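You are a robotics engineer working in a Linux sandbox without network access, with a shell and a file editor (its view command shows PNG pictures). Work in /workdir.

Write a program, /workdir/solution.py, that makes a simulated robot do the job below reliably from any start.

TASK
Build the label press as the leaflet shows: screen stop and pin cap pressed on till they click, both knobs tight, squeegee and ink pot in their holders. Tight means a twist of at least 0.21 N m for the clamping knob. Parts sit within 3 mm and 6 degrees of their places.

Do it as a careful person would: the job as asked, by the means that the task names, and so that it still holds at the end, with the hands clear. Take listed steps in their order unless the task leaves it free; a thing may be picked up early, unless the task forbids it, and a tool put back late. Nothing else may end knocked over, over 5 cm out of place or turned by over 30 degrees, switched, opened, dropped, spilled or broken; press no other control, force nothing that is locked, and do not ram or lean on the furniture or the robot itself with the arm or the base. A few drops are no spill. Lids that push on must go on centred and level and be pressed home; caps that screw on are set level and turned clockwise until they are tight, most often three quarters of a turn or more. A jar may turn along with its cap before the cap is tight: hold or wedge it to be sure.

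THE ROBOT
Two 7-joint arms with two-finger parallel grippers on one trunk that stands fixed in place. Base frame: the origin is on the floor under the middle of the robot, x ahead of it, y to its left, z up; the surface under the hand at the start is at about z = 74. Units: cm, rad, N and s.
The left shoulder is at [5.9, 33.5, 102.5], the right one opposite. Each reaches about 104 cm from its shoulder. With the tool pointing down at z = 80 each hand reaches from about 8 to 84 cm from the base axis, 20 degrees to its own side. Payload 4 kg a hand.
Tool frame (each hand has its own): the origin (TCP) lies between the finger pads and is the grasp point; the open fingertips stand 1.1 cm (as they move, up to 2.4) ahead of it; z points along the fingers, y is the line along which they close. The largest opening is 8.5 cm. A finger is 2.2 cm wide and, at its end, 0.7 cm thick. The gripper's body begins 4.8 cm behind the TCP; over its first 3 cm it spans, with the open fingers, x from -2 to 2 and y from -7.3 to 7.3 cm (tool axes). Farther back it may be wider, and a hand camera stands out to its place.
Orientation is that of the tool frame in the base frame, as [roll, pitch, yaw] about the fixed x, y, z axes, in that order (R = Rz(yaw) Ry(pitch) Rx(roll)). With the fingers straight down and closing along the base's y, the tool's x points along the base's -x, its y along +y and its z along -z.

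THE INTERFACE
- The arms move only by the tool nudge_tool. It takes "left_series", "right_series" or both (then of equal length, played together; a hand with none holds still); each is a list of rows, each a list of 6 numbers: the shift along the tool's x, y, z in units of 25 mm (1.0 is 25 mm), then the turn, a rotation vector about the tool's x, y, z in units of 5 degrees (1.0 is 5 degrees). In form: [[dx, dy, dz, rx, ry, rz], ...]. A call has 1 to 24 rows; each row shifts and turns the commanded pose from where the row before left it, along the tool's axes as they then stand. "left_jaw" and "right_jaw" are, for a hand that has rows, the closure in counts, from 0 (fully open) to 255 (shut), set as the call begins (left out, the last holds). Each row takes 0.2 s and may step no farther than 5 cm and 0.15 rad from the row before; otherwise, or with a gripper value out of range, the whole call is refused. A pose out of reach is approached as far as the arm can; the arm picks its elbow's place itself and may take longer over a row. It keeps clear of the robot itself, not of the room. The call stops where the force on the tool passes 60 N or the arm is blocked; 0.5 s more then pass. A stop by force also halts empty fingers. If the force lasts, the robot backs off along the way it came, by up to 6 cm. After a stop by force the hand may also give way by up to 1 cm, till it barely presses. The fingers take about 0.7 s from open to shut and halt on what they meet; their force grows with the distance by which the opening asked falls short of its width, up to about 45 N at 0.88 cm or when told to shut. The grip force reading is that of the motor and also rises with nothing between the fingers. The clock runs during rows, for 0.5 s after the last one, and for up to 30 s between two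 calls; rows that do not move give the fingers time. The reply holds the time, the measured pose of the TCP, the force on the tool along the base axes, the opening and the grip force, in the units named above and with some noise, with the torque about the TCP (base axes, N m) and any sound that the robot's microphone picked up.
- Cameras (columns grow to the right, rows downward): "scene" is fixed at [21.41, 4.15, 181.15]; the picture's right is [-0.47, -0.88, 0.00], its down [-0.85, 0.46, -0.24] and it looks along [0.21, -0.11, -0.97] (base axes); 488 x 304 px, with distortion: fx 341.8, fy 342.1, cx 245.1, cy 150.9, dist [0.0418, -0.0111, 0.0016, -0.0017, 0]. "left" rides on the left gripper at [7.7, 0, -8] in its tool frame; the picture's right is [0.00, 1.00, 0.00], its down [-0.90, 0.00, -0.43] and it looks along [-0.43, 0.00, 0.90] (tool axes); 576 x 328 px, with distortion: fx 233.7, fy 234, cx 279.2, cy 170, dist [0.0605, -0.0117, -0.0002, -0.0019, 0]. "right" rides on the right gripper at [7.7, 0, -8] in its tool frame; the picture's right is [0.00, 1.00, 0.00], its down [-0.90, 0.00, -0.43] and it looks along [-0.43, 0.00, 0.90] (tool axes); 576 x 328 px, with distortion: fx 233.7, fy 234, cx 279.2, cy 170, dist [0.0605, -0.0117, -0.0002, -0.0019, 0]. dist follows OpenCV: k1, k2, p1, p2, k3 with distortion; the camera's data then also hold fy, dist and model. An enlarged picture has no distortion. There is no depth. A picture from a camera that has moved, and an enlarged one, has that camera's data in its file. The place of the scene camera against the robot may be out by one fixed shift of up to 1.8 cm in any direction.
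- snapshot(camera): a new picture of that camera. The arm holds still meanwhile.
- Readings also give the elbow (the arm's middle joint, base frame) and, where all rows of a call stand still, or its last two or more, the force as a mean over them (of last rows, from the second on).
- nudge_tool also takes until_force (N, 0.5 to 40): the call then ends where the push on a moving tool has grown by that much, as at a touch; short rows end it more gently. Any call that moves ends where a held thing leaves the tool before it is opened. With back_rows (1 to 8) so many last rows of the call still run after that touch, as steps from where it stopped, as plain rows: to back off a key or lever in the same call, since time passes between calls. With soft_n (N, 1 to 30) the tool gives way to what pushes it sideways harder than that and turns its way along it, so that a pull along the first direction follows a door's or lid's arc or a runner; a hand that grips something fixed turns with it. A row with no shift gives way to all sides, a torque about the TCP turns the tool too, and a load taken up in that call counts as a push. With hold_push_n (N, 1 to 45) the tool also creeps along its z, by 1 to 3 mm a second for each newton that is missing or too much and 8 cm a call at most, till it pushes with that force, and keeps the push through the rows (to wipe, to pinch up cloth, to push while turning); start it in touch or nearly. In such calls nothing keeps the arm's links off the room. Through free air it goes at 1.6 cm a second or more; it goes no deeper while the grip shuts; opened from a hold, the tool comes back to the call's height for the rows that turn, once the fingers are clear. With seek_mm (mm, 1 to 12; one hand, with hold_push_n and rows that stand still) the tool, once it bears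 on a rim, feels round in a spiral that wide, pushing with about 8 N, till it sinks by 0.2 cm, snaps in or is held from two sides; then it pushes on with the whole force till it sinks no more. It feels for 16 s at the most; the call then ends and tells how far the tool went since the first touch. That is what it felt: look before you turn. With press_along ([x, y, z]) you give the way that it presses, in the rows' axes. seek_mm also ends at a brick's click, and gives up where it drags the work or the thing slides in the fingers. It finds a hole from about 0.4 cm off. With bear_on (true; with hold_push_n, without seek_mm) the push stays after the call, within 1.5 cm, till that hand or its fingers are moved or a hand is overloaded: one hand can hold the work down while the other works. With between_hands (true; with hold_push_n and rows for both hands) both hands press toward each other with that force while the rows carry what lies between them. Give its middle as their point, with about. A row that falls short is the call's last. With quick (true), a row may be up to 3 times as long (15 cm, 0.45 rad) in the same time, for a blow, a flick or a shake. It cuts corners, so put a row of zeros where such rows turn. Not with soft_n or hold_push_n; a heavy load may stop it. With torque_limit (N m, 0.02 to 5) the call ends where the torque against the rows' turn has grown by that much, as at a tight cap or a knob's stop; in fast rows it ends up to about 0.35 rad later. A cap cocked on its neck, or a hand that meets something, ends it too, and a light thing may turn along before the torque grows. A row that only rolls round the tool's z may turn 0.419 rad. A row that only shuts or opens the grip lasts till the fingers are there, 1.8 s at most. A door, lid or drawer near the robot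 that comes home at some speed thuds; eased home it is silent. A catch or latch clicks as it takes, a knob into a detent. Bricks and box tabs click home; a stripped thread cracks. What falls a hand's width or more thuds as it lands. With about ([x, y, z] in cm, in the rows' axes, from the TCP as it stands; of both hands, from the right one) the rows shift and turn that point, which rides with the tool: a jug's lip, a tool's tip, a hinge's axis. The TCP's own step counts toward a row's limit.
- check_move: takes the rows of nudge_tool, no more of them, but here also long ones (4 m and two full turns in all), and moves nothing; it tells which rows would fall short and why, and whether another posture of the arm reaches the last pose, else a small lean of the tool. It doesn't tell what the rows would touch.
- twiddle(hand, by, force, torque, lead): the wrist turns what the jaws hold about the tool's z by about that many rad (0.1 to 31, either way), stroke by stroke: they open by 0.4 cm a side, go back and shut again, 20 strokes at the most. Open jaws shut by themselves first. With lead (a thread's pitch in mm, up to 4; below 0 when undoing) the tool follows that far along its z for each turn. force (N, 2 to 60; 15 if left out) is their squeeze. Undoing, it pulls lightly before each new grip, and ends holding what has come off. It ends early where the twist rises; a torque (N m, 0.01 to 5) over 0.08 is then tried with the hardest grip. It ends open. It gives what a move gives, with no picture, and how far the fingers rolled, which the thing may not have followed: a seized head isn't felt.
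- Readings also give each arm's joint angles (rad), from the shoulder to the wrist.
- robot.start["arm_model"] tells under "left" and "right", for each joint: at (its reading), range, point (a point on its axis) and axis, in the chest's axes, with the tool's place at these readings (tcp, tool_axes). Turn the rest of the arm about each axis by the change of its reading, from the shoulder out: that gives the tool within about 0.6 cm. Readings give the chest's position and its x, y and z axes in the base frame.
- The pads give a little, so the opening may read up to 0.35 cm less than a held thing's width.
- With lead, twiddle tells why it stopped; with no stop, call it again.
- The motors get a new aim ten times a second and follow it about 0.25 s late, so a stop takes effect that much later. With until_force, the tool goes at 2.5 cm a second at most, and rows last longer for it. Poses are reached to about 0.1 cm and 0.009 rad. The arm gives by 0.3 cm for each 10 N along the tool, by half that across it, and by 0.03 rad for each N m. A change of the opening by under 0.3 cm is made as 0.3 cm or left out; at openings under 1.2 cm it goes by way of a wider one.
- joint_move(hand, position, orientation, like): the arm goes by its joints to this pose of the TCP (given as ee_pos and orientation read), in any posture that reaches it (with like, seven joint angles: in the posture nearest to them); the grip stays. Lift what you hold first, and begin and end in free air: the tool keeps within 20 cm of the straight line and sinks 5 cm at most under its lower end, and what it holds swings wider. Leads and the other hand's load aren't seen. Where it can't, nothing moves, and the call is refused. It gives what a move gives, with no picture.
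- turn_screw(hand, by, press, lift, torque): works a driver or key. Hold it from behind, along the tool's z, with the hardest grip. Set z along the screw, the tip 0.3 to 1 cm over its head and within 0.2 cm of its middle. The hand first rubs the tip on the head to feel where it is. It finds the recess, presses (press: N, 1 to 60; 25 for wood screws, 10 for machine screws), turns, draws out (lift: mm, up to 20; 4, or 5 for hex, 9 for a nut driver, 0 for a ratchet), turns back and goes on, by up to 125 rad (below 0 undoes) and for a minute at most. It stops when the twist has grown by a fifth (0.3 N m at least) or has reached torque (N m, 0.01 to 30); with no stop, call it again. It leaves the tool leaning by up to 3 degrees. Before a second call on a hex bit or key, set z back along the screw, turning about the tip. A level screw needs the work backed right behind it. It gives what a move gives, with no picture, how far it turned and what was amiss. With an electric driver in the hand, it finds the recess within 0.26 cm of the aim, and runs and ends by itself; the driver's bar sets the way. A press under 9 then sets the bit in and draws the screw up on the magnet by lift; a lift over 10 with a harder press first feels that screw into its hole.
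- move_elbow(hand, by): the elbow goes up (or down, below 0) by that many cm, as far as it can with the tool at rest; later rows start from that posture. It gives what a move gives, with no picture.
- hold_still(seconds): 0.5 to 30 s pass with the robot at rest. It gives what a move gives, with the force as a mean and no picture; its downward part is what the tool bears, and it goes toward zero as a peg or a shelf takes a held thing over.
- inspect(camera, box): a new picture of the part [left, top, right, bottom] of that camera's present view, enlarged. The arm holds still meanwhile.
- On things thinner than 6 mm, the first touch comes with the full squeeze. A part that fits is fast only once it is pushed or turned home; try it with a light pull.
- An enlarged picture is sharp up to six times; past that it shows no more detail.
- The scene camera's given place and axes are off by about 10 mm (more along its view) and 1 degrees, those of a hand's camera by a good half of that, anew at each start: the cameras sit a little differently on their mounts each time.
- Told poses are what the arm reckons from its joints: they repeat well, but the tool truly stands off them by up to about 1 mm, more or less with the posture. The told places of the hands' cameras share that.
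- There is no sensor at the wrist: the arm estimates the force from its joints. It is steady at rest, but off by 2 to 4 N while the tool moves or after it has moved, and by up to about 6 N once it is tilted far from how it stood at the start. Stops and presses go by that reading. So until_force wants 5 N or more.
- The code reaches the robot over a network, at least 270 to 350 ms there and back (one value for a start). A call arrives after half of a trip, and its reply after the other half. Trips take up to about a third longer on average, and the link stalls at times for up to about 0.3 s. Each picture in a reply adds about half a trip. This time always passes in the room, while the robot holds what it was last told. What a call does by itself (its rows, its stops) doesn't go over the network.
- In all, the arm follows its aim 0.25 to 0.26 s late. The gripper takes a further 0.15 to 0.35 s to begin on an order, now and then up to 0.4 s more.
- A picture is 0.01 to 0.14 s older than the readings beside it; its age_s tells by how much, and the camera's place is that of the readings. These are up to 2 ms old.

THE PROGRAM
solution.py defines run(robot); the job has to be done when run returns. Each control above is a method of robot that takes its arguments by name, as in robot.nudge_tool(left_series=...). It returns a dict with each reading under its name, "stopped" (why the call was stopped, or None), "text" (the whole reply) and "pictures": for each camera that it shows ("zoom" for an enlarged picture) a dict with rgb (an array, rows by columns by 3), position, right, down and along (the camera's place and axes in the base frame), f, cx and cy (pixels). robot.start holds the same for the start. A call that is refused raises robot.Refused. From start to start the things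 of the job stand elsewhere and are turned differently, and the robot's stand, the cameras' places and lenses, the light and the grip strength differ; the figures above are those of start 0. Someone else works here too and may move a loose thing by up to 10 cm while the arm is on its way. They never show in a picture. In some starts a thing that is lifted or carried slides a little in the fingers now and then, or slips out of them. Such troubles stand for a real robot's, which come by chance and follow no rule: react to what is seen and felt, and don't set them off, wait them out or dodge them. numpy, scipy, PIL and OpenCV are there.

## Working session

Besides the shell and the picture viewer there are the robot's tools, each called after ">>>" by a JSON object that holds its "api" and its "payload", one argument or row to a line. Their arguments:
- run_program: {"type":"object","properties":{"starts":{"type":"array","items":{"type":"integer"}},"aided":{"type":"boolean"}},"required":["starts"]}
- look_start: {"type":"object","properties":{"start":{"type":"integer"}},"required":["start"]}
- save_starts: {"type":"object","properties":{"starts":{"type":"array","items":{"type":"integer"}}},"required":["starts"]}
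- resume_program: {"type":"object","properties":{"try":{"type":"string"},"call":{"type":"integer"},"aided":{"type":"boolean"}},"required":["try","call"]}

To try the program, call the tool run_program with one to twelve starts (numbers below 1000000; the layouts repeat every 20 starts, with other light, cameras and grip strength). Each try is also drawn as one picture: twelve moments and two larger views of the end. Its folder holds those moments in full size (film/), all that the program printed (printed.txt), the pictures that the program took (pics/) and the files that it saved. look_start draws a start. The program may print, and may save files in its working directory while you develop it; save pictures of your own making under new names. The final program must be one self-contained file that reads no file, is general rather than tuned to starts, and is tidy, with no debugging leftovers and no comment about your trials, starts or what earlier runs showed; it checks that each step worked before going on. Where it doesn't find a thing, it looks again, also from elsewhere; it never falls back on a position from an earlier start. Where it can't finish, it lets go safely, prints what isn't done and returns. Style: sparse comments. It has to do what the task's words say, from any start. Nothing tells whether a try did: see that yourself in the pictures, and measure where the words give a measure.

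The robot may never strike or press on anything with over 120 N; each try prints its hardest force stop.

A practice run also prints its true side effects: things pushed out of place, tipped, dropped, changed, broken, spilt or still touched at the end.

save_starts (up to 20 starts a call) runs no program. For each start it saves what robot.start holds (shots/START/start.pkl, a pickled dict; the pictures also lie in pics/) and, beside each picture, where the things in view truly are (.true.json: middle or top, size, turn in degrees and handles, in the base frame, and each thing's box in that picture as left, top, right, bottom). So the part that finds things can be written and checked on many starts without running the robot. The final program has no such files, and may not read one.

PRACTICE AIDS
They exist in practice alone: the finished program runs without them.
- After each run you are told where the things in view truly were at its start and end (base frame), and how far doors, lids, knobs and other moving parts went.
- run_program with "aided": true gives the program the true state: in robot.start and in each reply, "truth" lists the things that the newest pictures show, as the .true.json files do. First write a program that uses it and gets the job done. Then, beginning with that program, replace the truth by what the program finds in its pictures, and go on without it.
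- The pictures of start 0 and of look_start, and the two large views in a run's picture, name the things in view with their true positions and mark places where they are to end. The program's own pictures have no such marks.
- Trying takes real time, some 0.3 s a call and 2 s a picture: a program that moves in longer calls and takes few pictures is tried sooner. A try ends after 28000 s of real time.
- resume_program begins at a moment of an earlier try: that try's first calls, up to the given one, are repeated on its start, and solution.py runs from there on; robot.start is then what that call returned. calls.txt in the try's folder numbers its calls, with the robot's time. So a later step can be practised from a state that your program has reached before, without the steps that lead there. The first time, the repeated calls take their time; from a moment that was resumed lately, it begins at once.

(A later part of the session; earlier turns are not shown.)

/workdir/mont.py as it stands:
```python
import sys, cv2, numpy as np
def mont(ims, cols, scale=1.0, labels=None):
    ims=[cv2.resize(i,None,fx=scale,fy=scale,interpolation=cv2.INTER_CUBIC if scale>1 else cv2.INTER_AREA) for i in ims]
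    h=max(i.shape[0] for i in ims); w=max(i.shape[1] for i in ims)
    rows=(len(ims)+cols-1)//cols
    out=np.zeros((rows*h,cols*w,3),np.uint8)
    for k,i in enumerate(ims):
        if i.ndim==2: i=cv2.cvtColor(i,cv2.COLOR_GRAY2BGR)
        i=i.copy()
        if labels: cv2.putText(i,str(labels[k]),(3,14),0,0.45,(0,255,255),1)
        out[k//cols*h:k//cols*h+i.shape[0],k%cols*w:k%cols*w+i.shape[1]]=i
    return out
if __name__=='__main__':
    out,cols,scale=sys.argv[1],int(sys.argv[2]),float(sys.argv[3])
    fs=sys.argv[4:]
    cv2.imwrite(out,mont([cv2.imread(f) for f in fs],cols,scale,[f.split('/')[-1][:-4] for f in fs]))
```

```bash
cd /workdir && cat src/d_hand.py dev/x_survey.py dev/rec.py dev/tools.py
```

```text
# ---------------------------------------------------------------- the arms

OPEN = 8.5


class Trouble(Exception):
    """A step went wrong in a way that a fresh look and a new try may mend."""


class Dropped(Trouble):
    pass


def fingertip(width):
    """How far the fingertips stand ahead of the TCP at this opening."""
    return math.sqrt(5.7 ** 2 - (width / 2 - 0.55) ** 2) - 3.25


def finger_outlines(width):
    y, z = width / 2, fingertip(width)
    pad = np.array([[y, z - 4], [y + 1.3, z - 4], [y + 1.3, z - 0.9], [y + 0.7, z], [y, z]])
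    links = np.array([[0.6, -9], [7, -9], [max(7, y + 3.1), -6.5], [y + 3.1, z - 4.1], [y + 1.3, z - 3.6], [y, z - 3.8], [0.6, -7]])
    return (pad, 1.1), (links, 1.85)


@functools.lru_cache(None)
def finger_shape(width):
    s = Shape()
    for (outline, half), side in itertools.product(finger_outlines(width), (1, -1)):
        s.prism(outline * (side, 1), -half, half, ALONG_X, top=0, foot=0, side=0)
    return s.done()


def box_points(low, high, pitch):
    grid = np.meshgrid(*[np.linspace(a, b, math.ceil((b - a) / pitch) + 1) for a, b in zip(low, high)])
    P = np.stack(grid, -1).reshape(-1, 3)
    return P[(np.isclose(P, low) | np.isclose(P, high)).any(1)]


@functools.lru_cache(None)
def hand_points(width):
    """Points on the skin of the fingers, and of the rest of the hand up to the wrist."""
    groups = []
    for (outline, half), pitch in zip(finger_outlines(width), (0.55, 1.2)):
        ring = np.vstack([np.linspace(a, b, math.ceil(norm(b - a) / pitch), endpoint=False)
                          for a, b in zip(outline, np.roll(outline, -1, 0))])
        groups.append(np.array([(x, side * y, z) for x in np.linspace(-half, half, 4) for y, z in ring for side in (1, -1)]))
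    body = [groups[1], box_points((-1.8, -2.4, -6), (1.8, 2.4, -4.8), 1.2), box_points((-5.8, -2.5, -11.6), (-3, 2.5, -8), 1.8),
            box_points((6.4, -2.3, -11.5), (10, 2.3, -7.8), 1.8), box_points((4, -4.6, -17), (7.8, 4.6, -14), 3)]
    body += [np.c_[circle(3.9 if z > -13 else 4.9, 12), np.full(12, z)] for z in np.arange(-10, -37, -3.0)]
    return groups[0], np.vstack(body)


class Arm:
    """The arm's reach, from the joint model taken as a shoulder, an elbow and a wrist."""

    SWIVELS = np.radians([0, -15, 15, -30, 30])

    def __init__(self, model, chest):
        self.limits = np.array(model["range"])
        points, axes, T = [], [], np.eye(4)
        for point, axis, at in zip(np.array(model["point"]), unit(model["axis"]), model["at"]):
            points.append(apply(T, point))
            axes.append(T[:3, :3] @ axis)
            T = T @ frame(point) @ spin(-at * axis) @ frame(-point)
        self.signs = np.sign(np.array(axes)[::2, 2])
        self.upright = T[:3, :3] @ np.array(model["tool_axes"]).T
        self.shoulder = np.array(model["point"][1]) + chest
        self.upper, self.fore = points[3][2] - points[1][2], points[5][2] - points[3][2]
        self.tool = apply(T, model["tcp"])[2] - points[5][2]

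    def postures(self, poses):
        """Joint angles for each pose and each swivel of the elbow, and the shoulder's distance from the wrist."""
        d = poses[:, :3, 3] - poses[:, :3, 2] * self.tool - self.shoulder
        span = np.linalg.norm(d, axis=1)
        D = np.clip(span, 12, self.upper + self.fore - 0.01)[:, None, None]
        d = unit(d)[:, None]
        up = unit(Z - d * d[..., 2:])
        out = np.cos(self.SWIVELS)[:, None] * up + np.sin(self.SWIVELS)[:, None] * np.cross(d, up)
        a = (self.upper ** 2 - self.fore ** 2 + D * D) / (2 * D)
        elbow = a * d + np.sqrt(self.upper ** 2 - a * a) * out
        z1, z2 = unit(elbow), unit(D * d - elbow)
        y = unit(np.cross(z1, z2))
        upper = np.stack([np.cross(y, z1), y, z1], -1)
        wrist = np.stack([np.cross(y, z2), y, z2], -2) @ (poses[:, None, :3, :3] @ self.upright.T)

        def ball(M):
            return np.arctan2(M[..., 1, 2], M[..., 0, 2]), np.arccos(np.clip(M[..., 2, 2], -1, 1)), np.arctan2(M[..., 2, 1], -M[..., 2, 0])

        q = np.stack([*ball(upper), np.arccos(np.clip((z1 * z2).sum(-1), -1, 1)), *ball(wrist)], -1)
        q[..., ::2] *= self.signs
        return q, span

    def ease(self, poses):
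        """A cost for each pose that grows near the joints' ends and is infinite out of reach, and its posture."""
        q, span = self.postures(np.array(poses).reshape(-1, 4, 4))
        room = np.minimum(q - self.limits[:, 0], self.limits[:, 1] - q)
        cost = (np.clip(0.35 - room, 0, None) ** 2).sum(-1) * 12 + np.abs(self.SWIVELS) * 0.5
        cost += np.clip(0.3 - q[..., 5], 0, None) * 2 + np.clip(np.abs(q[..., 4]) - 1.6, 0, None)
        cost[room.min(-1) < 0.07] = np.inf
        k = cost.argmin(1)
        i = np.arange(len(k))
        far = span - (self.upper + self.fore - 5)
        return cost[i, k] + np.where(far > 4, np.inf, np.clip(far, 0, None) * 0.15), q[i, k]


def swing(A, B, lap=0, step=4.8, turn=0.145):
    """Poses from A to B in steps that a row may take; lap 1 rolls the long way round."""
    axis = np.cross(A[:3, 2], B[:3, 2])
    tilt = unit(axis) * math.atan2(norm(axis), A[:3, 2] @ B[:3, 2])
    roll = rotvec((rot(tilt) @ A[:3, :3]).T @ B[:3, :3])[2]
    roll -= lap * math.copysign(2 * math.pi, roll)
    shift = B[:3, 3] - A[:3, 3]
    n = max(1, math.ceil(max(norm(shift) / step, math.hypot(norm(tilt), roll) / turn)))
    return [frame(A[:3, 3] + s * shift, rot(s * tilt) @ A[:3, :3] @ rot(s * roll * Z)) for s in np.arange(1, n + 1) / n]


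def rows_through(poses):
    steps = [inv(A) @ B for A, B in zip(poses, poses[1:])]
    return [[float(x) for x in np.r_[S[:3, 3] / 2.5, rotvec(S[:3, :3]) / rad(5)].round(5)] for S in steps]


class Hand:
    def __init__(self, job, name):
        self.job, self.robot, self.name = job, job.robot, name
        start = self.robot.start
        self.arm = Arm(start["arm_model"][name], np.array(start["chest position"]))
        self.side = 1 if name == "left" else -1
        self.fix, self.bias, self.mounts = np.eye(4), np.zeros(3), []
        self.held, self.grip = None, None
        self.lens = start["pictures"][name]
        self.note(self.lens)

    def reading(self, what):
        return np.array(self.job.state[f"{self.name}_{what}"], float)

    @property
    def opening(self):
        return float(self.reading("opening"))

    @property
    def told(self):
        return frame(self.reading("ee_pos"), Rotation.from_euler("xyz", self.reading("orientation")).as_matrix())

    @property
    def T(self):
        """The tool's pose, in the terms of the camera's last picture."""
        return shifted(self.told, self.bias)

    @property
    def camera(self):
        return self.T @ self.mount @ self.fix

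    def note(self, pic):
        view = View(pic, self.fix)
        if len(self.mounts) < 12:
            self.mounts.append(inv(self.told) @ view.told)
            mounts = np.array(self.mounts)
            self.mount = frame(mounts[:, :3, 3].mean(0), Rotation.from_matrix(mounts[:, :3, :3]).mean().as_matrix())
        view.tool = view.told @ inv(self.mount)
        view.screens = [(finger_shape(round(self.opening, 1)), view.tool)]
        self.bias = view.tool[:3, 3] - self.told[:3, 3]
        return view

    def picture(self, points=None, margin=1.0):
        """The whole view, or an enlargement round these points."""
        lens = self.lens
        h, w = lens["rgb"].shape[:2]
        if points is not None:
            C = apply(inv(self.camera), np.reshape(points, (-1, 3)))
            C = C[C[:, 2] > 2]
        if points is None or not len(C):
            return self.note(self.job.call("snapshot", camera=self.name)["pictures"][self.name])
        xy = C[:, :2] / C[:, 2:]
        r2 = np.minimum((xy * xy).sum(1, keepdims=True), 2.5)
        k1, k2 = lens.get("dist", (0, 0))[:2]
        uv = xy * (1 + k1 * r2 + k2 * r2 * r2) * lens["f"] + (lens["cx"], lens["cy"])
        pad = margin * lens["f"] / C[:, 2].mean()
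        low, high = np.clip(uv.min(0) - pad, 0, (w, h)), np.clip(uv.max(0) + pad, 0, (w, h))
        size = np.array([w, h]) * np.clip(((high - low) / (w, h)).max(), 1 / 6, 1)
        low = np.clip((low + high - size) / 2, 0, (w, h) - size)
        box = [int(v) for v in (*low, *(low + size))]
        return self.note(self.job.call("inspect", camera=self.name, box=box)["pictures"]["zoom"])

    def play(self, rows, jaw=None, **options):
        if jaw is not None:
            options[f"{self.name}_jaw"] = int(np.clip(round(255 * (1 - jaw / OPEN)), 0, 255))
        for k in range(0, len(rows), 24):
            reply = self.job.call("nudge_tool", **{f"{self.name}_series": rows[k:k + 24]}, **options)
            if reply["stopped"]:
                break
        return reply

    def line(self, T, step=4.8, jaw=None, rest=0, **options):
        return self.play(rows_through([self.T, *swing(self.T, T, step=step)]) + [[0.0] * 6] * rest, jaw, **options)

    def set_jaw(self, width):
        return self.play([[0.0] * 6], width)

    def settle(self, T, within=0.035):
        """Goes to T, then takes up the joints' play."""
        self.line(T, step=2.0)
        for _ in range(3):
            d = gap(self.T, T)
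            if norm(d[:3]) < within and norm(d[3:]) < 0.005:
                break
            self.line(nudged(self.T, d * 0.6))

    def at(self, T, within=0.6):
        d = gap(self.T, T)
        return norm(d[:3]) < within and norm(d[3:]) < within * 0.05

    def can_follow(self, poses):
        keep = np.unique(np.linspace(0, len(poses) - 1, min(24, len(poses))).round().astype(int))
        rows = rows_through([self.T] + [poses[k] for k in keep])
        return "fall short" not in self.robot.check_move(**{f"{self.name}_series": rows})["text"]

    def roll_room(self, poses):
        """How near the last joint would come to its end along the poses."""
        q = self.arm.postures(np.array([self.T, *poses]))[0][:, 0]
        wrist = np.unwrap(q[:, 6] + np.cos(np.minimum(q[:, 5], math.pi / 2)) * np.unwrap(q[:, 4]))
        now = self.reading("joint angles")
        end = now[6] + math.cos(min(abs(now[5]), math.pi / 2)) * now[4] + wrist[-1] - wrist[0]
        return self.arm.limits[6, 1] - abs(end)

    def skin(self, T, width):
        P = np.vstack(hand_points(round(width, 1)))[::2]
        if self.held:
            P = np.r_[P, apply(self.grip, self.held.shape.corners)]
        return apply(T, P)

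    def routes(self, T, width):
        """Ways to T over everything on the table, lowest first."""
        A, job = self.T, self.job
        lift = [TABLE + 9.0 - self.skin(P, width)[:, 2].min() + P[2, 3] for P in (A, *swing(A, T, step=20, turn=0.4))]
        middle = (A[:3, 3] + T[:3, 3]) / 2 - self.arm.shoulder
        detours = [None] + [self.arm.shoulder[:2] + unit(middle[:2]) * r for r in (45, 35)]
        for extra, via, lap in itertools.product((0, 3, 7, 14), detours, (0, 1)):
            z = max(lift) + extra
            B, C = (shifted(P, Z * max(0, z - P[2, 3])) for P in (A, T))
            cruise = swing(B, C, lap, step=4.8 if via is None else 3.0, turn=0.145)
            if via is not None:
                bend = np.r_[via - (B[:2, 3] + C[:2, 3]) / 2, 0]
                cruise = swing(B, C, lap, step=4.8 * norm(C[:3, 3] - B[:3, 3]) / (norm(C[:3, 3] - B[:3, 3]) + 3.2 * norm(bend)) + 1e-3)
                cruise = [shifted(P, bend * math.sin(math.pi * (k + 1) / len(cruise))) for k, P in enumerate(cruise)]
            if len(cruise) > 70 or self.roll_room(cruise) < -0.35:
                continue
            if all(job.clearance(self.skin(P, width), 1.2, [self.held]) >= 1.2 for P in cruise[:-1]):
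                yield (swing(A, B) if B[2, 3] > A[2, 3] + 0.3 else []) + cruise + (swing(C, T) if C[2, 3] > T[2, 3] else [])

    def travel(self, T, jaw=None, then=()):
        """Carries the tool to T, in a posture from which the poses in then can be reached."""
        width = max(self.opening, jaw or 0)
        onward = [P for A, B in zip([T, *then], then) for P in swing(A, B)]
        self.job.make_way(self, T)
        for route in itertools.islice(self.routes(T, width), 5):
            if self.can_follow(route + onward):
                self.check(self.play(rows_through([self.T, *route]), jaw))
                break
        else:
            self.reposture(T, jaw)
        if not self.at(T):
            self.check(self.line(T))
        if not self.at(T) or (onward and not self.can_follow(onward)):
            raise Trouble(f"the {self.name} arm can't get there")

    def reposture(self, T, jaw):
        high = TABLE + 28
        aloft = [shifted(T, Z * max(0, high - T[2, 3]) * k + np.r_[self.arm.shoulder[:2] - T[:2, 3], 0] * pull)
                 for k, pull in ((1, 0), (1, 0.12), (0.6, 0), (1, 0.25), (1, -0.3))]
        costs, postures = self.arm.ease(aloft)
        self.check(self.line(shifted(self.T, Z * max(0, high - self.T[2, 3])), jaw=jaw))
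        for P, cost, q in zip(aloft, costs, postures):
            if cost < np.inf and self.job.clearance(self.skin(P, OPEN), 4, [self.held]) >= 4:
                try:
                    self.check(self.job.call("joint_move", hand=self.name, position=P[:3, 3].tolist(), like=q.tolist(),
                                             orientation=Rotation.from_matrix(P[:3, :3]).as_euler("xyz").tolist()))
                except self.robot.Refused:
                    continue
                return
        raise Trouble(f"the {self.name} arm finds no way")

    def check(self, reply):
        if self.held and self.opening < self.width - 0.45:
            raise Dropped(f"the {self.held.name} slipped out of the fingers")
        if reply["stopped"]:
            raise Trouble(f"the {self.name} arm was stopped: {reply['stopped']}")
        return reply

    def looking(self, point, distance, azimuth, tilt, roll=0.0):
        """The tool's pose for a view of the point, tilted from straight down toward the azimuth."""
        R = rot(Z * azimuth) @ rot(-Y * tilt) @ np.c_[-Y, -X, -Z] @ rot(Z * roll)
        return frame(point - R[:, 2] * distance, R) @ inv(self.mount)
class Job:
    def __init__(s,robot):
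        s.robot=robot; s.state=dict(robot.start); s.left,s.right=Hand(s,'left'),Hand(s,'right')
    def call(s,name,**kw):
        rep=getattr(s.robot,name)(**kw); s.state.update(rep); return rep
    def clearance(s,P,limit,skip=()):
        return min(limit,P[:,2].min()-TABLE,LEAF.distance(apply(inv(s.leaf),P),limit))
    def make_way(s,h,T): pass
LEAF=leaflet_shape()
def run(robot):
    job=Job(robot); truth=robot.start['truth']
    job.leaf=frame([76,-15,74],rot(-Z*rad(90)))
    for t in truth:
        if t['name']=='leaflet': job.leaf=frame([t['centre'][0],t['centre'][1],74],rot(Z*rad(t['yaw'])))@frame([0,-9.4,0])
    base=np.array(truth[0]['centre'][:2]+[75.])
    spots={'right':[(54,-20),(54,-55),(30,-58),(30,-20)],'left':[(54,15),(30,18)]}
    allspots=spots['right']+spots['left']
    for h,o in((job.left,job.right),(job.right,job.left)):
        o.travel(frame([38,o.side*52,108],rot(Z*rad(180+o.side*30))@DOWN))
        for x,y in spots[h.name]:
            P=np.array([x,y,74.])
            c=[h.looking(P,42,0,rad(t)) for t in (0,10,20,-10,-20,-30)]
            cost=h.arm.ease(c)[0]+np.array([0,.3,.6,.3,.6,.9]); h.travel(c[cost.argmin()]); h.picture()
            for t in truth[1:]:
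                d=[norm(np.array(t['centre'][:2])-q) for q in allspots]
                if t['name']!='leaflet' and allspots[np.argmin(d)]==(x,y): h.picture([t['centre']],max(t['size'])*.6+1.5)
        out=math.atan2(*(base-h.arm.shoulder)[1::-1])
        for az,tilt,roll in((0,35,180),(-50,35,180),(50,35,180),(0,10,90),(0,10,0),(0,10,-90)):
            T=h.looking(base,33,out+rad(az),rad(tilt),rad(roll))
            for k in range(5):
                if h.arm.ease([T])[0][0]<2 and job.clearance(h.skin(T,8.5),5)>=5: break
                T=h.looking(base,33,out+rad(az)*(1-.15*k),rad(tilt+6*k+6),rad(roll))
            else: print('skip'); continue
            try: h.travel(T)
            except Trouble as e: print(e); continue
            h.picture(np.c_[circle(15,8)+base[:2],np.full(8,75)],0)


# ---- development recorder
import pickle as _pickle, time as _time, traceback as _tb
class Rec:
    def __init__(s,robot):
        s._r=robot; s.start=robot.start; s.Refused=robot.Refused; s.log=[('start',{},s._strip(robot.start))]; s.n=0; s.t0=_time.time(); s.wait=0; s.now=robot.start['t']
    def _strip(s,rep):
        rep=dict(rep)
        rep['pictures']={c:{**p,'rgb':cv2.imencode('.png',p['rgb'])[1]} for c,p in rep.get('pictures',{}).items()}
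        return rep
    def __getattr__(s,name):
        f=getattr(s._r,name)
        def g(**kw):
            t=_time.time()
            try: rep=f(**kw)
            except s.Refused as e:
                s.log.append((name,kw,str(e))); print('   # REFUSED',name,e); raise
            s.wait+=_time.time()-t
            s.n+=1; s.log.append((name,kw,s._strip(rep))); s.now=rep.get('t',s.now)
            show(s.n,name,kw,rep)
            return rep
        return g
    def save(s):
        _pickle.dump(s.log,open('log.pkl','wb')); print('# real %.0f s, of them waiting %.0f s; robot %.0f s'%(_time.time()-s.t0,s.wait,s.now))
def show(n,name,kw,rep):
    if name=='check_move':
        if 'short' in rep['text']: print('   #',n,'check',rep['text'][:200])
        return
    if name in('inspect','snapshot'): print('   #',n,name,kw.get('camera'),kw.get('box','')); return
    hs=[h for h in('left','right') if h+'_series' in kw or kw.get('hand')==h]
    o={k:(np.round(v,2).tolist() if not isinstance(v,(str,bool)) else v) for k,v in kw.items() if 'series' not in k and k not in('hand','like','position','orientation')}
    known=('t:','left_','right_','chest','left joints','right joints')
    extra=[l for l in rep['text'].split('\n') if not l.startswith(known)]
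    print('   #',n,rep['t'],name[:5],*[f"{h[0]}{len(kw.get(h+'_series',[]))} {rep[h+'_ee_pos']} F{rep[h+'_force']} w{rep[h+'_opening']}" for h in hs],o or '',' | '.join(extra)[:330])
_run=run
def run(robot):
    r=Rec(robot)
    try: _run(r)
    except Exception: print(_tb.format_exc())
    finally: r.save()
import pickle,sys,glob,json,time
sys.path.insert(0,'/workdir')
from mont import mont
def load(f,fix=None):
    p=pickle.load(open(f,'rb')); v=View(p,fix); v.pic=p; return v
def draw(v,items,scale=2,im=None,gain=1.0):
    if im is None: im=cv2.resize(np.clip(v.rgb[:,:,::-1]*gain,0,255).astype(np.uint8),None,fx=scale,fy=scale,interpolation=cv2.INTER_CUBIC)
    for shape,T in items:
        k=v.visible(shape,T,most=5000)
        for q in v.pixels(apply(T,shape.P[k])):
            cv2.circle(im,(int(((q[0]+.5)*scale-.5)*16),int(((q[1]+.5)*scale-.5)*16)),14,(0,255,255) if shape is not None else 0,-1,cv2.LINE_AA,4)
    return im
def fitdims(build,par,free,Ts,groups,spreads,prior=None,cam=False,perview=0.03):
    """groups: list of view lists, one per pose in Ts"""
    par=dict(par); Ts=list(Ts)
    nv=sum(len(g) for g in groups)
    for sp in spreads:
        sh=build(par); n=len(free); N=n+6*len(Ts)+6+3*nv
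        dP=[]
        for f in free:
            s2=build({**par,f:par[f]+1e-5})
            if len(s2.P)!=len(sh.P): s2=build({**par,f:par[f]-1e-5}); dP.append((sh.P-s2.P)/1e-5)
            else: dP.append((s2.P-sh.P)/1e-5)
        H=np.zeros((N,N)); b=np.zeros(N); got=tot=0; iv=0
        H[range(n),range(n)]=1/max(sp,0.1)**2*0.3
        c0=n+6*len(Ts)
        H[range(c0,c0+6),range(c0,c0+6)]=1/np.square([.6]*3+[.012]*3) if cam else 1e12
        for gi,(T,g) in enumerate(zip(Ts,groups)):
            o=n+6*gi; pr=np.array(prior if prior is not None else [9,9,.003,.002,.002,9])
            H[range(o,o+6),range(o,o+6)]=1/pr**2
            for v in g:
                k=v.visible(sh,T,most=1500); iv+=1
                o2=c0+6+3*(iv-1); H[range(o2,o2+3),range(o2,o2+3)]=1/perview**2
                if not hasattr(v,'off'): v.off=np.zeros(3)
                b[o2:o2+3]=-v.off/perview**2
                if len(k)<4: continue
                r,w,J,Jc=v.pull(sh,shifted(T,v.off),k,sp); got+=w.sum(); tot+=sh.weight[k].sum()
                A=np.zeros((len(k),N)); A[:,o:o+6]=J; A[:,c0:c0+6]=Jc; A[:,o2:o2+3]=J[:,:3]
                for i in range(n): A[:,i]=(J[:,:3]*(dP[i][k]@T[:3,:3].T)).sum(1)
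                w=w/max(.06,sp)**2; H+=A.T@(A*w[:,None]); b+=A.T@(w*r)
        d=np.linalg.solve(H,b)
        for i,f in enumerate(free): par[f]+=d[i]
        Ts=[nudged(T,d[n+6*gi:n+6*gi+6]) for gi,T in enumerate(Ts)]
        iv=0
        for g in groups:
            for v in g: v.off=v.off+d[c0+6+3*iv:c0+9+3*iv]; iv+=1
        if cam: fx=groups[0][0].fix; fx[:]=fx@frame(d[c0:c0+3],rot(d[c0+3:c0+6]))
    print('support %.2f'%(got/tot),{k:round(float(par[k]),3) for k in free})
    for T in Ts: print('  pose',T[:3,3].round(3),np.degrees(Rotation.from_matrix(T[:3,:3]).as_euler('xyz')).round(2))
    return par,Ts
```

View /workdir/start0/pics/000_scene.png

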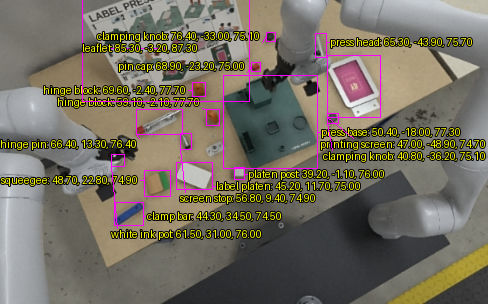

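>>> {"api": "run_program", "payload": {
  "starts": [20,22,23,24,25,26,27,28,29,32,34,37],
  "aided": true
}}

```text
start 20: the program ran to its end; ended at 102 s after 74 calls; force stops 0; side effects: none; picture: runs/007_start20/film.png
truly, at the start (base frame, cm): press base middle [50.4, -18.0, 77.3], turned -96.0 degrees; platen post middle [39.2, -1.1, 76.0], turned -30.0 degrees; label platen middle [45.2, 11.7, 75.0], turned -50.0 degrees; hinge block middle [69.6, -2.4, 77.7], turned 156.0 degrees; hinge block middle [59.1, -2.1, 77.7], turned 116.0 degrees; press head middle [65.3, -43.9, 75.7], turned 162.0 degrees; hinge pin middle [66.4, 13.3, 76.4], turned 0.0 degrees; printing screen middle [47.0, -48.9, 74.7], turned 84.0 degrees; clamp bar middle [44.3, 34.5, 74.5], turned 97.0 degrees; squeegee middle [48.7, 22.8, 74.9], turned -97.0 degrees; white ink pot middle [61.5, 31.0, 76.0], turned -6.0 degrees; pin cap middle [68.9, -23.2, 75.0], turned 97.0 degrees; screen stop middle [56.8, 9.4, 74.9], turned -2.0 degrees; clamping knob middle [40.8, -36.2, 75.1], turned -54.0 degrees; clamping knob middle [76.4, -33.0, 75.1], turned 169.0 degrees; leaflet middle [85.3, -3.2, 87.3], turned -96.0 degrees
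truly, at the end (base frame, cm): press base middle [50.4, -18.0, 77.3], turned -96.0 degrees; platen post middle [39.2, -1.1, 76.0], turned -30.0 degrees; label platen middle [45.2, 11.7, 75.0], turned -50.0 degrees; hinge block middle [69.6, -2.4, 77.7], turned 156.0 degrees; hinge block middle [59.1, -2.1, 77.7], turned 116.0 degrees; press head middle [65.3, -43.9, 75.7], turned 162.0 degrees; hinge pin middle [66.4, 13.3, 76.4], turned 0.0 degrees; printing screen middle [47.0, -48.9, 74.7], turned 84.0 degrees; clamp bar middle [44.3, 34.5, 74.5], turned 97.0 degrees; squeegee middle [48.7, 22.8, 74.9], turned -97.0 degrees; white ink pot middle [61.5, 31.0, 76.0], turned -6.0 degrees; pin cap middle [68.9, -23.2, 75.0], turned 97.0 degrees; screen stop middle [56.8, 9.4, 74.9], turned -2.0 degrees; clamping knob middle [40.8, -36.2, 75.1], turned -54.0 degrees; clamping knob middle [76.4, -33.0, 75.1], turned 169.0 degrees; leaflet middle [85.3, -3.2, 87.3], turned -96.0 degrees
9 inspect left [322, 101, 450, 174]
   # 10 inspect left [177, 32, 403, 160]
   # 11 inspect left [101, 186, 237, 264]
   # 12 inspect left [183, 169, 289, 230]
   # 13 inspect left [138, 98, 234, 153]
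   # 14 inspect left [264, 126, 360, 181]
   # 16 20.9 nudge l6 [26.4, 17.97, 105.32] F[0.6, -0.7, 0.3] w8.5  
   # 17 snapshot left 
   # 19 26.3 nudge l17 [43.83, -10.6, 95.37] F[-0.3, -1.2, 2.9] w8.5  
   # 20 inspect left [116, 49, 448, 238]
   # 22 30.1 nudge l7 [51.89, -8.19, 95.33] F[0.8, -0.7, 1.4] w8.5  
   # 23 inspect left [121, 53, 447, 239]
   # 25 36.8 nudge l24 [43.22, -15.68, 95.37] F[1.9, -0.8, 1.1] w8.5  
   # 26 39.3 nudge l8 [40.39, -18.14, 95.4] F[1.2, -0.2, 1.5] w8.5  
   # 27 inspect left [114, 49, 445, 238]
   # 29 42.5 nudge l7 [50.39, -12.81, 97.05] F[2.1, -1.5, 1.0] w8.5  
   # 30 inspect left [99, 64, 476, 279]
   # 32 46.8 nudge l11 [45.44, -12.5, 96.58] F[1.5, -1.4, 0.4] w8.5  
   # 33 inspect left [93, 72, 465, 284]
   # 35 50.9 nudge l11 [45.11, -17.56, 97.12] F[0.6, -0.6, 1.5] w8.5  
   # 36 inspect left [82, 61, 459, 276]
   # 38 56.0 nudge l15 [37.77, 52.05, 107.87] F[2.2, -0.5, 2.6] w8.5  
   # 40 59.7 nudge r8 [50.64, -20.27, 105.43] F[-0.5, 0.0, 1.3] w8.5  
   # 41 snapshot right 
   # 42 inspect right [248, 57, 344, 112]
   # 43 inspect right [306, 11, 402, 66]
   # 45 65.1 nudge r8 [50.5, -54.63, 105.42] F[-0.8, 0.7, 0.5] w8.5  
   # 46 snapshot right 
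   # 47 inspect right [145, 64, 286, 144]
   # 48 inspect right [111, 133, 379, 286]
   # 50 70.2 nudge r6 [26.37, -57.93, 105.45] F[1.3, 1.2, -0.5] w8.5  
   # 51 snapshot right 
   # 53 74.6 nudge r8 [26.41, -19.94, 105.19] F[0.7, 0.2, -0.6] w8.5  
   # 54 snapshot right 
   # 55 inspect right [115, 87, 211, 142]
   # 56 inspect right [322, 78, 418, 133]
   # 58 81.6 nudge r20 [41.08, -21.09, 95.35] F[-0.1, -0.6, 0.1] w8.5  
   # 59 inspect right [119, 57, 430, 234]
   # 61 85.1 nudge r7 [41.65, -12.87, 95.35] F[0.3, -0.1, -0.8] w8.5  
   # 62 inspect right [116, 55, 436, 237]
   # 64 89.9 nudge r13 [46.9, -27.08, 95.33] F[0.1, -0.4, -0.8] w8.5  
   # 65 inspect right [125, 60, 432, 235]
   # 67 93.0 nudge r7 [45.42, -15.93, 97.09] F[-0.5, 0.5, 1.1] w8.5  
   # 68 inspect right [106, 66, 465, 270]
   # 70 97.2 nudge r11 [43.34, -20.35, 96.36] F[0.0, -0.5, -0.4] w8.5  
   # 71 inspect right [104, 77, 458, 279]
   # 73 101.6 nudge r11 [47.81, -22.6, 96.99] F[0.6, -0.3, -0.4] w8.5  
   # 74 inspect right [91, 68, 451, 273]
# real 124 s, of them waiting 124 s; robot 102 s

start 22: the program ran to its end; ended at 108 s after 73 calls; force stops 0; side effects: none; picture: runs/007_start22/film.png
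truly, at the start (base frame, cm): press base middle [48.6, -23.1, 77.3], turned 90.0 degrees; platen post middle [27.4, 11.5, 76.0], turned 112.0 degrees; label platen middle [44.8, 7.8, 75.0], turned 174.0 degrees; hinge block middle [32.7, 3.7, 77.7], turned 60.0 degrees; hinge block middle [29.2, -16.3, 77.7], turned 9.0 degrees; press head middle [67.7, -44.2, 75.7], turned 156.0 degrees; hinge pin middle [56.4, 8.4, 76.4], turned 0.0 degrees; printing screen middle [34.4, -46.4, 74.7], turned -2.0 degrees; clamp bar middle [47.4, -3.3, 74.5], turned 126.0 degrees; squeegee middle [35.9, 26.0, 74.9], turned -121.0 degrees; white ink pot middle [35.5, 9.9, 76.0], turned -174.0 degrees; pin cap middle [49.6, -39.5, 75.0], turned 76.0 degrees; screen stop middle [57.8, 33.0, 74.9], turned -18.0 degrees; clamping knob middle [44.8, -63.8, 75.1], turned 28.0 degrees; clamping knob middle [47.5, -48.8, 75.1], turned -25.0 degrees; leaflet middle [76.0, -15.3, 87.3], turned -94.0 degrees
truly, at the end (base frame, cm): press base middle [48.6, -23.1, 77.3], turned 90.0 degrees; platen post middle [27.4, 11.5, 76.0], turned 112.0 degrees; label platen middle [44.8, 7.8, 75.0], turned 174.0 degrees; hinge block middle [32.7, 3.7, 77.7], turned 60.0 degrees; hinge block middle [29.2, -16.3, 77.7], turned 9.0 degrees; press head middle [67.7, -44.2, 75.7], turned 156.0 degrees; hinge pin middle [56.4, 8.4, 76.4], turned 0.0 degrees; printing screen middle [34.4, -46.4, 74.7], turned -2.0 degrees; clamp bar middle [47.4, -3.3, 74.5], turned 126.0 degrees; squeegee middle [35.9, 26.0, 74.9], turned -121.0 degrees; white ink pot middle [35.5, 9.9, 76.0], turned -174.0 degrees; pin cap middle [49.6, -39.5, 75.0], turned 76.0 degrees; screen stop middle [57.8, 33.0, 74.9], turned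 -18.0 degrees; clamping knob middle [44.8, -63.8, 75.1], turned 28.0 degrees; clamping knob middle [47.5, -48.8, 75.1], turned -25.0 degrees; leaflet middle [76.0, -15.3, 87.3], turned -94.0 degrees
, 105.47] F[-0.1, -0.6, -0.6] w8.53  
   # 12 snapshot left 
   # 13 inspect left [269, 158, 365, 213]
   # 14 inspect left [304, 117, 431, 190]
   # 15 inspect left [181, 106, 287, 167]
   # 16 inspect left [279, 110, 375, 165]
   # 18 24.2 nudge l16 [42.56, -15.32, 95.44] F[1.5, 0.0, -0.9] w8.53  
   # 19 inspect left [120, 52, 449, 240]
   # 21 27.4 nudge l7 [50.84, -13.43, 95.52] F[2.4, 0.0, -0.9] w8.53  
   # 22 inspect left [121, 53, 443, 237]
   # 24 33.9 nudge l24 [41.77, -20.33, 95.51] F[1.8, 0.1, -0.3] w8.53  
   # 25 36.4 nudge l8 [38.73, -22.63, 95.37] F[1.0, 0.6, 0.2] w8.53  
   # 26 inspect left [114, 49, 446, 238]
   # 28 39.8 nudge l7 [49.16, -17.72, 97.18] F[1.7, -1.0, -2.3] w8.53  
   # 29 inspect left [101, 65, 474, 277]
   # 31 43.8 nudge l11 [44.14, -17.14, 96.49] F[2.2, 0.4, 0.9] w8.53  
   # 32 inspect left [92, 73, 463, 284]
   # 34 48.1 nudge l11 [43.43, -22.09, 97.07] F[1.0, -3.0, -0.4] w8.53  
   # 35 inspect left [83, 63, 458, 276]
   # 37 54.4 nudge l16 [38.26, 51.99, 107.92] F[0.3, -0.3, -1.1] w8.53  
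   # 39 58.0 nudge r8 [50.33, -20.0, 105.27] F[0.5, 0.4, -0.4] w8.53  
   # 40 snapshot right 
   # 41 inspect right [115, 167, 252, 245]
   # 43 62.5 nudge r8 [50.45, -54.92, 105.52] F[1.6, -1.2, -1.6] w8.53  
   # 44 snapshot right 
   # 45 inspect right [147, 51, 287, 131]
   # 46 inspect right [142, 168, 238, 223]
   # 47 inspect right [282, 196, 378, 251]
   # 48 inspect right [196, 181, 292, 235]
   # 50 68.2 nudge r6 [26.38, -58.15, 105.45] F[2.0, -0.8, -0.7] w8.53  
   # 51 snapshot right 
   # 52 inspect right [78, 68, 346, 221]
   # 54 72.0 nudge r8 [26.23, -20.1, 105.32] F[0.7, -3.0, -0.7] w8.53  
   # 55 snapshot right 
   # 56 inspect right [191, 138, 319, 210]
   # 58 78.5 nudge r21 [39.16, -25.2, 95.4] F[-1.6, -0.5, -0.6] w8.53  
   # 59 inspect right [112, 52, 435, 236]
   # 61 85.0 nudge r24 [40.1, -20.26, 95.4] F[-0.1, -1.4, 0.1] w8.53  
   # 62 88.8 nudge r14 [40.66, -17.36, 95.47] F[0.8, -2.4, -0.4] w8.53  
   # 63 inspect right [111, 52, 437, 238]
   # 65 95.3 nudge r24 [43.28, -28.32, 95.41] F[-0.9, 1.8, -0.5] w8.53  
   # 66 97.8 nudge r8 [44.13, -32.04, 95.43] F[-0.3, 1.3, -0.3] w8.53  
   # 67 inspect right [123, 59, 434, 237]
   # 69 100.8 nudge r7 [43.94, -20.66, 97.1] F[1.2, -2.8, -2.1] w8.53  
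   # 70 inspect right [103, 63, 469, 271]
skip
   # 72 107.1 nudge r23 [45.84, -27.55, 97.04] F[-0.2, 1.9, -1.0] w8.53  
   # 73 inspect right [87, 69, 454, 278]
# real 127 s, of them waiting 127 s; robot 107 s

start 23: the program ran to its end; ended at 103 s after 74 calls; force stops 0; side effects: none; picture: runs/007_start23/film.png
truly, at the start (base frame, cm): press base middle [55.4, -17.7, 77.3], turned 97.0 degrees; platen post middle [36.4, -8.2, 76.0], turned -157.0 degrees; label platen middle [47.5, 14.6, 75.0], turned 136.0 degrees; hinge block middle [64.4, 0.8, 77.7], turned 179.0 degrees; hinge block middle [52.2, -41.0, 77.7], turned 37.0 degrees; press head middle [63.8, -59.3, 75.7], turned -93.0 degrees; hinge pin middle [66.4, 13.3, 76.4], turned 0.0 degrees; printing screen middle [47.9, -57.8, 74.7], turned -13.0 degrees; clamp bar middle [43.1, 35.4, 74.5], turned -152.0 degrees; squeegee middle [58.0, 31.6, 74.9], turned -101.0 degrees; white ink pot middle [58.6, 20.3, 76.0], turned 66.0 degrees; pin cap middle [63.2, -35.4, 75.0], turned 111.0 degrees; screen stop middle [73.5, -4.2, 74.9], turned -84.0 degrees; clamping knob middle [40.8, -34.3, 75.1], turned 141.0 degrees; clamping knob middle [73.1, -36.7, 75.1], turned 177.0 degrees
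truly, at the end (base frame, cm): press base middle [55.4, -17.7, 77.3], turned 97.0 degrees; platen post middle [36.4, -8.2, 76.0], turned -157.0 degrees; label platen middle [47.5, 14.6, 75.0], turned 136.0 degrees; hinge block middle [64.4, 0.8, 77.7], turned 179.0 degrees; hinge block middle [52.2, -41.0, 77.7], turned 37.0 degrees; press head middle [63.8, -59.3, 75.7], turned -93.0 degrees; hinge pin middle [66.4, 13.3, 76.4], turned 0.0 degrees; printing screen middle [47.9, -57.8, 74.7], turned -13.0 degrees; clamp bar middle [43.1, 35.4, 74.5], turned -152.0 degrees; squeegee middle [58.0, 31.6, 74.9], turned -101.0 degrees; white ink pot middle [58.6, 20.3, 76.0], turned 66.0 degrees; pin cap middle [63.2, -35.4, 75.0], turned 111.0 degrees; screen stop middle [73.5, -4.2, 74.9], turned -84.0 degrees; clamping knob middle [40.8, -34.3, 75.1], turned 141.0 degrees; clamping knob middle [73.1, -36.7, 75.1], turned 177.0 degrees; leaflet middle [88.8, -13.0, 87.3], turned -98.0 degrees
 left [176, 31, 401, 159]
   # 10 inspect left [129, 115, 236, 176]
   # 11 inspect left [199, 115, 295, 169]
   # 13 18.9 nudge l6 [26.58, 18.21, 105.46] F[1.9, 1.6, 0.0] w8.53  
   # 14 snapshot left 
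   # 15 inspect left [112, 57, 248, 134]
   # 17 24.8 nudge l17 [48.25, -10.6, 95.24] F[-0.2, 0.6, 0.0] w8.53  
   # 18 inspect left [116, 52, 448, 241]
   # 20 27.9 nudge l6 [56.51, -7.6, 95.49] F[-0.2, -0.6, -0.7] w8.53  
   # 21 inspect left [117, 50, 446, 238]
   # 23 34.7 nudge l24 [48.2, -15.71, 95.33] F[0.6, 0.2, 0.2] w8.53  
   # 24 37.2 nudge l8 [45.41, -18.46, 95.37] F[1.4, 0.5, 0.6] w8.53  
   # 25 inspect left [111, 50, 442, 239]
   # 27 40.5 nudge l7 [55.31, -12.37, 97.18] F[0.7, -0.1, 0.1] w8.53  
   # 28 inspect left [99, 63, 476, 278]
   # 30 45.0 nudge l12 [50.38, -12.35, 96.5] F[0.9, 2.7, 1.2] w8.53  
   # 31 inspect left [91, 72, 465, 285]
   # 33 49.1 nudge l11 [50.14, -17.2, 96.99] F[2.7, 0.8, -0.1] w8.53  
   # 34 inspect left [81, 62, 459, 278]
   # 36 54.1 nudge l15 [38.14, 51.98, 108.33] F[0.1, -0.1, 0.1] w8.53  
   # 38 57.8 nudge r8 [50.51, -20.01, 105.41] F[-0.4, 1.3, 0.9] w8.53  
   # 39 snapshot right 
   # 40 inspect right [320, 89, 416, 144]
   # 41 inspect right [139, 28, 235, 83]
   # 42 inspect right [329, 31, 425, 85]
   # 44 63.8 nudge r8 [50.45, -54.82, 105.34] F[0.8, -0.5, 0.1] w8.53  
   # 45 snapshot right 
   # 46 inspect right [130, 143, 258, 216]
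   # 47 inspect right [235, 71, 376, 152]
   # 48 inspect right [162, 127, 430, 280]
   # 50 69.4 nudge r6 [26.53, -58.14, 105.32] F[0.6, 0.5, 1.4] w8.53  
   # 51 snapshot right 
   # 53 74.4 nudge r8 [26.34, -20.12, 105.37] F[0.4, 0.2, 0.4] w8.53  
   # 54 snapshot right 
   # 55 inspect right [160, 103, 256, 158]
   # 56 inspect right [313, 79, 409, 134]
   # 58 82.4 nudge r20 [45.9, -20.64, 95.36] F[0.5, -0.5, 0.1] w8.53  
   # 59 inspect right [120, 56, 434, 236]
   # 61 85.9 nudge r7 [46.85, -12.47, 95.24] F[2.3, -0.4, -0.4] w8.53  
   # 62 inspect right [117, 54, 438, 237]
   # 64 90.3 nudge r13 [51.55, -26.94, 95.35] F[0.0, 0.1, 0.3] w8.53  
   # 65 inspect right [125, 60, 430, 234]
   # 67 93.6 nudge r7 [50.75, -15.71, 97.05] F[0.1, -0.3, 0.4] w8.53  
   # 68 inspect right [107, 65, 467, 270]
   # 70 97.8 nudge r11 [48.51, -20.08, 96.54] F[0.6, 1.2, 0.5] w8.53  
   # 71 inspect right [104, 76, 459, 278]
   # 73 101.9 nudge r11 [52.74, -22.19, 97.05] F[0.1, 0.6, 0.3] w8.53  
   # 74 inspect right [91, 69, 451, 275]
# real 120 s, of them waiting 119 s; robot 102 s

start 24: the program ran to its end; ended at 103 s after 72 calls; force stops 0; side effects: none; picture: runs/007_start24/film.png
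truly, at the start (base frame, cm): press base middle [44.1, -18.8, 77.3], turned -92.0 degrees; platen post middle [32.8, 16.5, 76.0], turned -30.0 degrees; label platen middle [34.9, 2.0, 75.0], turned -94.0 degrees; hinge block middle [69.3, 2.7, 77.7], turned -30.0 degrees; hinge block middle [63.3, -23.2, 77.7], turned 74.0 degrees; press head middle [65.3, -47.3, 75.7], turned 41.0 degrees; hinge pin middle [61.4, 8.4, 76.4], turned 0.0 degrees; printing screen middle [43.9, -60.0, 74.7], turned -14.0 degrees; clamp bar middle [46.8, 15.6, 74.5], turned -135.0 degrees; squeegee middle [36.6, 24.3, 74.9], turned -74.0 degrees; white ink pot middle [60.3, 22.2, 76.0], turned -3.0 degrees; pin cap middle [64.0, -37.2, 75.0], turned 125.0 degrees; screen stop middle [49.3, 1.3, 74.9], turned -160.0 degrees; clamping knob middle [34.7, -37.0, 75.1], turned 30.0 degrees; clamping knob middle [53.4, -44.2, 75.1], turned 73.0 degrees
truly, at the end (base frame, cm): press base middle [44.1, -18.8, 77.3], turned -92.0 degrees; platen post middle [32.8, 16.5, 76.0], turned -30.0 degrees; label platen middle [34.9, 2.0, 75.0], turned -94.0 degrees; hinge block middle [69.3, 2.7, 77.7], turned -30.0 degrees; hinge block middle [63.3, -23.2, 77.7], turned 74.0 degrees; press head middle [65.3, -47.3, 75.7], turned 41.0 degrees; hinge pin middle [61.4, 8.4, 76.4], turned 0.0 degrees; printing screen middle [43.9, -60.0, 74.7], turned -14.0 degrees; clamp bar middle [46.8, 15.6, 74.5], turned -135.0 degrees; squeegee middle [36.6, 24.3, 74.9], turned -74.0 degrees; white ink pot middle [60.3, 22.2, 76.0], turned -3.0 degrees; pin cap middle [64.0, -37.2, 75.0], turned 125.0 degrees; screen stop middle [49.3, 1.3, 74.9], turned -160.0 degrees; clamping knob middle [34.7, -37.0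, 75.1], turned 30.0 degrees; leaflet middle [84.2, -21.1, 87.3], turned -96.0 degrees
0, 191]
   # 9 inspect left [207, 172, 344, 250]
   # 10 inspect left [189, 106, 285, 161]
   # 11 inspect left [309, 170, 405, 225]
   # 13 19.0 nudge l6 [26.4, 18.12, 105.43] F[0.5, 0.5, 0.0] w8.53  
   # 14 snapshot left 
   # 15 inspect left [240, 126, 336, 181]
   # 16 inspect left [296, 99, 446, 184]
   # 17 inspect left [189, 102, 296, 163]
   # 19 25.8 nudge l16 [38.16, -10.88, 95.45] F[-0.6, 3.6, 1.6] w8.53  
   # 20 inspect left [121, 52, 449, 239]
   # 22 29.1 nudge l7 [46.39, -8.96, 95.39] F[-0.8, 2.8, -0.3] w8.53  
   # 23 inspect left [121, 56, 441, 238]
   # 25 35.8 nudge l24 [37.23, -15.95, 95.38] F[-0.9, -0.2, 1.2] w8.53  
   # 26 38.3 nudge l8 [34.16, -18.19, 95.44] F[0.0, 1.8, -0.5] w8.53  
   # 27 inspect left [116, 50, 447, 238]
   # 29 42.3 nudge l7 [44.49, -13.5, 97.06] F[-2.6, 2.1, 0.5] w8.53  
   # 30 inspect left [100, 65, 474, 277]
   # 32 46.5 nudge l11 [39.65, -12.77, 96.59] F[-2.8, 3.3, -1.7] w8.53  
   # 33 inspect left [93, 74, 462, 284]
   # 35 51.4 nudge l11 [38.88, -17.78, 97.02] F[-2.5, 0.2, 2.2] w8.53  
   # 36 inspect left [84, 62, 458, 275]
   # 38 57.2 nudge l15 [38.09, 51.93, 108.02] F[-1.8, 1.0, 2.0] w8.53  
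   # 40 60.9 nudge r8 [50.61, -20.24, 105.25] F[0.8, 0.4, -2.6] w8.53  
   # 41 snapshot right 
   # 42 inspect right [232, 77, 360, 150]
   # 43 inspect right [328, 85, 424, 140]
   # 45 66.3 nudge r8 [50.52, -54.65, 105.46] F[0.0, 0.6, -2.6] w8.53  
   # 46 snapshot right 
   # 47 inspect right [165, 64, 305, 144]
   # 48 inspect right [175, 150, 442, 303]
   # 49 inspect right [170, 146, 266, 200]
   # 51 71.9 nudge r6 [26.5, -58.09, 105.36] F[1.9, 2.7, -0.6] w8.53  
   # 52 snapshot right 
   # 54 76.1 nudge r8 [26.37, -19.89, 105.62] F[-0.1, 0.7, -2.5] w8.53  
   # 55 snapshot right 
   # 56 inspect right [329, 115, 425, 169]
   # 58 82.5 nudge r20 [34.74, -22.43, 95.3] F[0.7, 0.9, 0.1] w8.53  
   # 59 inspect right [125, 60, 432, 235]
   # 61 85.8 nudge r7 [35.31, -13.83, 95.26] F[1.3, -0.6, -4.3] w8.53  
   # 62 inspect right [119, 56, 436, 237]
   # 64 90.3 nudge r13 [40.97, -28.05, 95.39] F[1.1, 0.3, -1.6] w8.53  
   # 65 inspect right [125, 59, 435, 235]
   # 67 94.7 nudge r7 [39.2, -16.86, 96.88] F[2.1, 1.1, -1.7] w8.53  
   # 68 inspect right [105, 65, 467, 271]
skip
   # 70 101.2 nudge r23 [41.58, -23.39, 97.02] F[-0.8, 2.7, -0.6] w8.53  
   # 71 102.3 nudge r1 [41.53, -23.46, 96.93] F[1.2, 0.9, -1.2] w8.53  
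   # 72 inspect right [89, 65, 451, 271]
# real 129 s, of them waiting 128 s; robot 102 s

start 25: the program ran to its end; ended at 111 s after 78 calls; force stops 0; side effects: none; picture: runs/007_start25/film.png
truly, at the start (base frame, cm): press base middle [34.3, -28.9, 77.3], turned -94.0 degrees; platen post middle [24.4, 13.1, 76.0], turned -6.0 degrees; label platen middle [23.7, 3.6, 75.0], turned 139.0 degrees; hinge block middle [55.8, -31.8, 77.7], turned 119.0 degrees; hinge block middle [30.6, -46.7, 77.7], turned -44.0 degrees; press head middle [55.3, -55.2, 75.7], turned 105.0 degrees; hinge pin middle [51.4, -1.6, 76.4], turned 0.0 degrees; printing screen middle [32.9, -73.5, 74.7], turned -149.0 degrees; clamp bar middle [24.9, -10.8, 74.5], turned -3.0 degrees; squeegee middle [38.9, 8.4, 74.9], turned -120.0 degrees; white ink pot middle [45.4, 22.4, 76.0], turned -56.0 degrees; pin cap middle [46.4, -44.2, 75.0], turned 90.0 degrees; screen stop middle [32.1, -0.9, 74.9], turned 109.0 degrees; clamping knob middle [37.4, -46.3, 75.1], turned -89.0 degrees; clamping knob middle [56.9, -72.2, 75.1], turned -166.0 degrees; leaflet middle [73.6, -35.7, 87.3], turned -82.0 degrees
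truly, at the end (base frame, cm): press base middle [34.3, -28.9, 77.3], turned -94.0 degrees; platen post middle [24.4, 13.1, 76.0], turned -6.0 degrees; label platen middle [23.7, 3.6, 75.0], turned 139.0 degrees; hinge block middle [55.8, -31.8, 77.7], turned 119.0 degrees; hinge block middle [30.6, -46.7, 77.7], turned -44.0 degrees; press head middle [55.3, -55.2, 75.7], turned 105.0 degrees; hinge pin middle [51.4, -1.6, 76.4], turned 0.0 degrees; printing screen middle [32.9, -73.5, 74.7], turned -149.0 degrees; clamp bar middle [24.9, -10.8, 74.5], turned -3.0 degrees; squeegee middle [38.9, 8.4, 74.9], turned -120.0 degrees; white ink pot middle [45.4, 22.4, 76.0], turned -56.0 degrees; pin cap middle [46.4, -44.2, 75.0], turned 90.0 degrees; screen stop middle [32.1, -0.9, 74.9], turned 109.0 degrees; clamping knob middle [37.4, -46.3, 75.1], turned -89.0 degrees; clamping knob middle [56.9, -72.2, 75.1], turned -166.0 degrees; leaflet middle [73.6, -35.7, 87.3], turned -82.0 degrees
st pose from here; it does with the tool turned by [-0.209, 
   # 34 check left hand would fall short: row 11 (row 11: the arm would meet the other arm; short by 0.3 cm and 0.087 rad; no clear posture reaches the last pose from here; it does with the tool turned by [-0.209, 
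   # 35 check left hand would fall short: row 13 (row 13: the arm would meet the other arm; short by 1.3 cm and 0.035 rad; no clear posture reaches the last pose from here; it does with the tool turned by [-0.209, 
   # 36 43.5 nudge l2 [31.3, -22.36, 101.9] F[-3.2, 1.2, -0.1] w8.51  
   # REFUSED joint_move it found no way there; nothing moved
   # 37 49.9 joint l0 [26.74, -19.61, 102.04] F[-1.0, 0.6, 0.6] w8.51  
   # 38 51.3 nudge l2 [29.2, -25.44, 97.86] F[-2.0, -2.4, 1.6] w8.51  left hand out of reach, approached as far as the arm can: row 2 (row 2: the arm would meet the other arm; short by 1.6 cm and 0.0 rad)
the left arm can't get there
   # 40 56.7 nudge l17 [38.33, 51.91, 108.05] F[1.8, -0.9, 1.1] w8.51  
   # 42 60.2 nudge r8 [50.62, -20.05, 105.52] F[-1.7, 0.7, 0.2] w8.51  
   # 43 snapshot right 
   # 44 inspect right [287, 124, 414, 196]
   # 46 64.8 nudge r8 [50.55, -54.75, 105.44] F[-1.7, -0.3, 0.1] w8.51  
   # 47 snapshot right 
   # 48 inspect right [211, 122, 351, 202]
   # 49 inspect right [170, 186, 266, 241]
   # 50 inspect right [331, 126, 427, 180]
   # 52 69.1 nudge r6 [26.39, -57.97, 105.46] F[-0.1, 0.7, 1.5] w8.51  
   # 53 snapshot right 
   # 54 inspect right [146, 130, 273, 203]
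   # 55 inspect right [233, 77, 501, 230]
   # 56 inspect right [163, 100, 259, 155]
   # 58 74.6 nudge r8 [26.33, -20.17, 105.53] F[-1.7, -0.1, -0.9] w8.51  
   # 59 snapshot right 
   # 60 inspect right [159, 158, 295, 235]
   # 62 80.9 nudge r21 [24.47, -30.5, 95.35] F[-0.8, 2.2, 1.7] w8.51  
   # 63 inspect right [112, 52, 439, 238]
   # 65 87.3 nudge r24 [25.83, -25.47, 95.33] F[-0.5, -1.0, -0.2] w8.51  
   # 66 91.7 nudge r14 [26.67, -22.5, 95.23] F[-1.3, -0.9, 0.2] w8.51  
   # 67 inspect right [111, 50, 442, 239]
   # 69 98.1 nudge r24 [28.41, -33.75, 95.26] F[0.1, 1.3, -0.8] w8.51  
   # 70 100.5 nudge r8 [28.97, -37.56, 95.3] F[-0.2, 1.5, -0.7] w8.51  
   # 71 inspect right [117, 55, 436, 237]
   # 73 103.8 nudge r7 [29.84, -26.14, 96.93] F[-1.2, -1.3, 1.2] w8.51  
   # 74 inspect right [101, 63, 474, 275]
skip
   # 76 110.1 nudge r23 [30.9, -33.15, 97.09] F[0.6, -0.3, 0.4] w8.51  
   # 77 inspect right [85, 66, 457, 278]
# real 132 s, of them waiting 131 s; robot 110 s

start 26: the program ran to its end; ended at 94 s after 71 calls; force stops 0; side effects: none; picture: runs/007_start26/film.png
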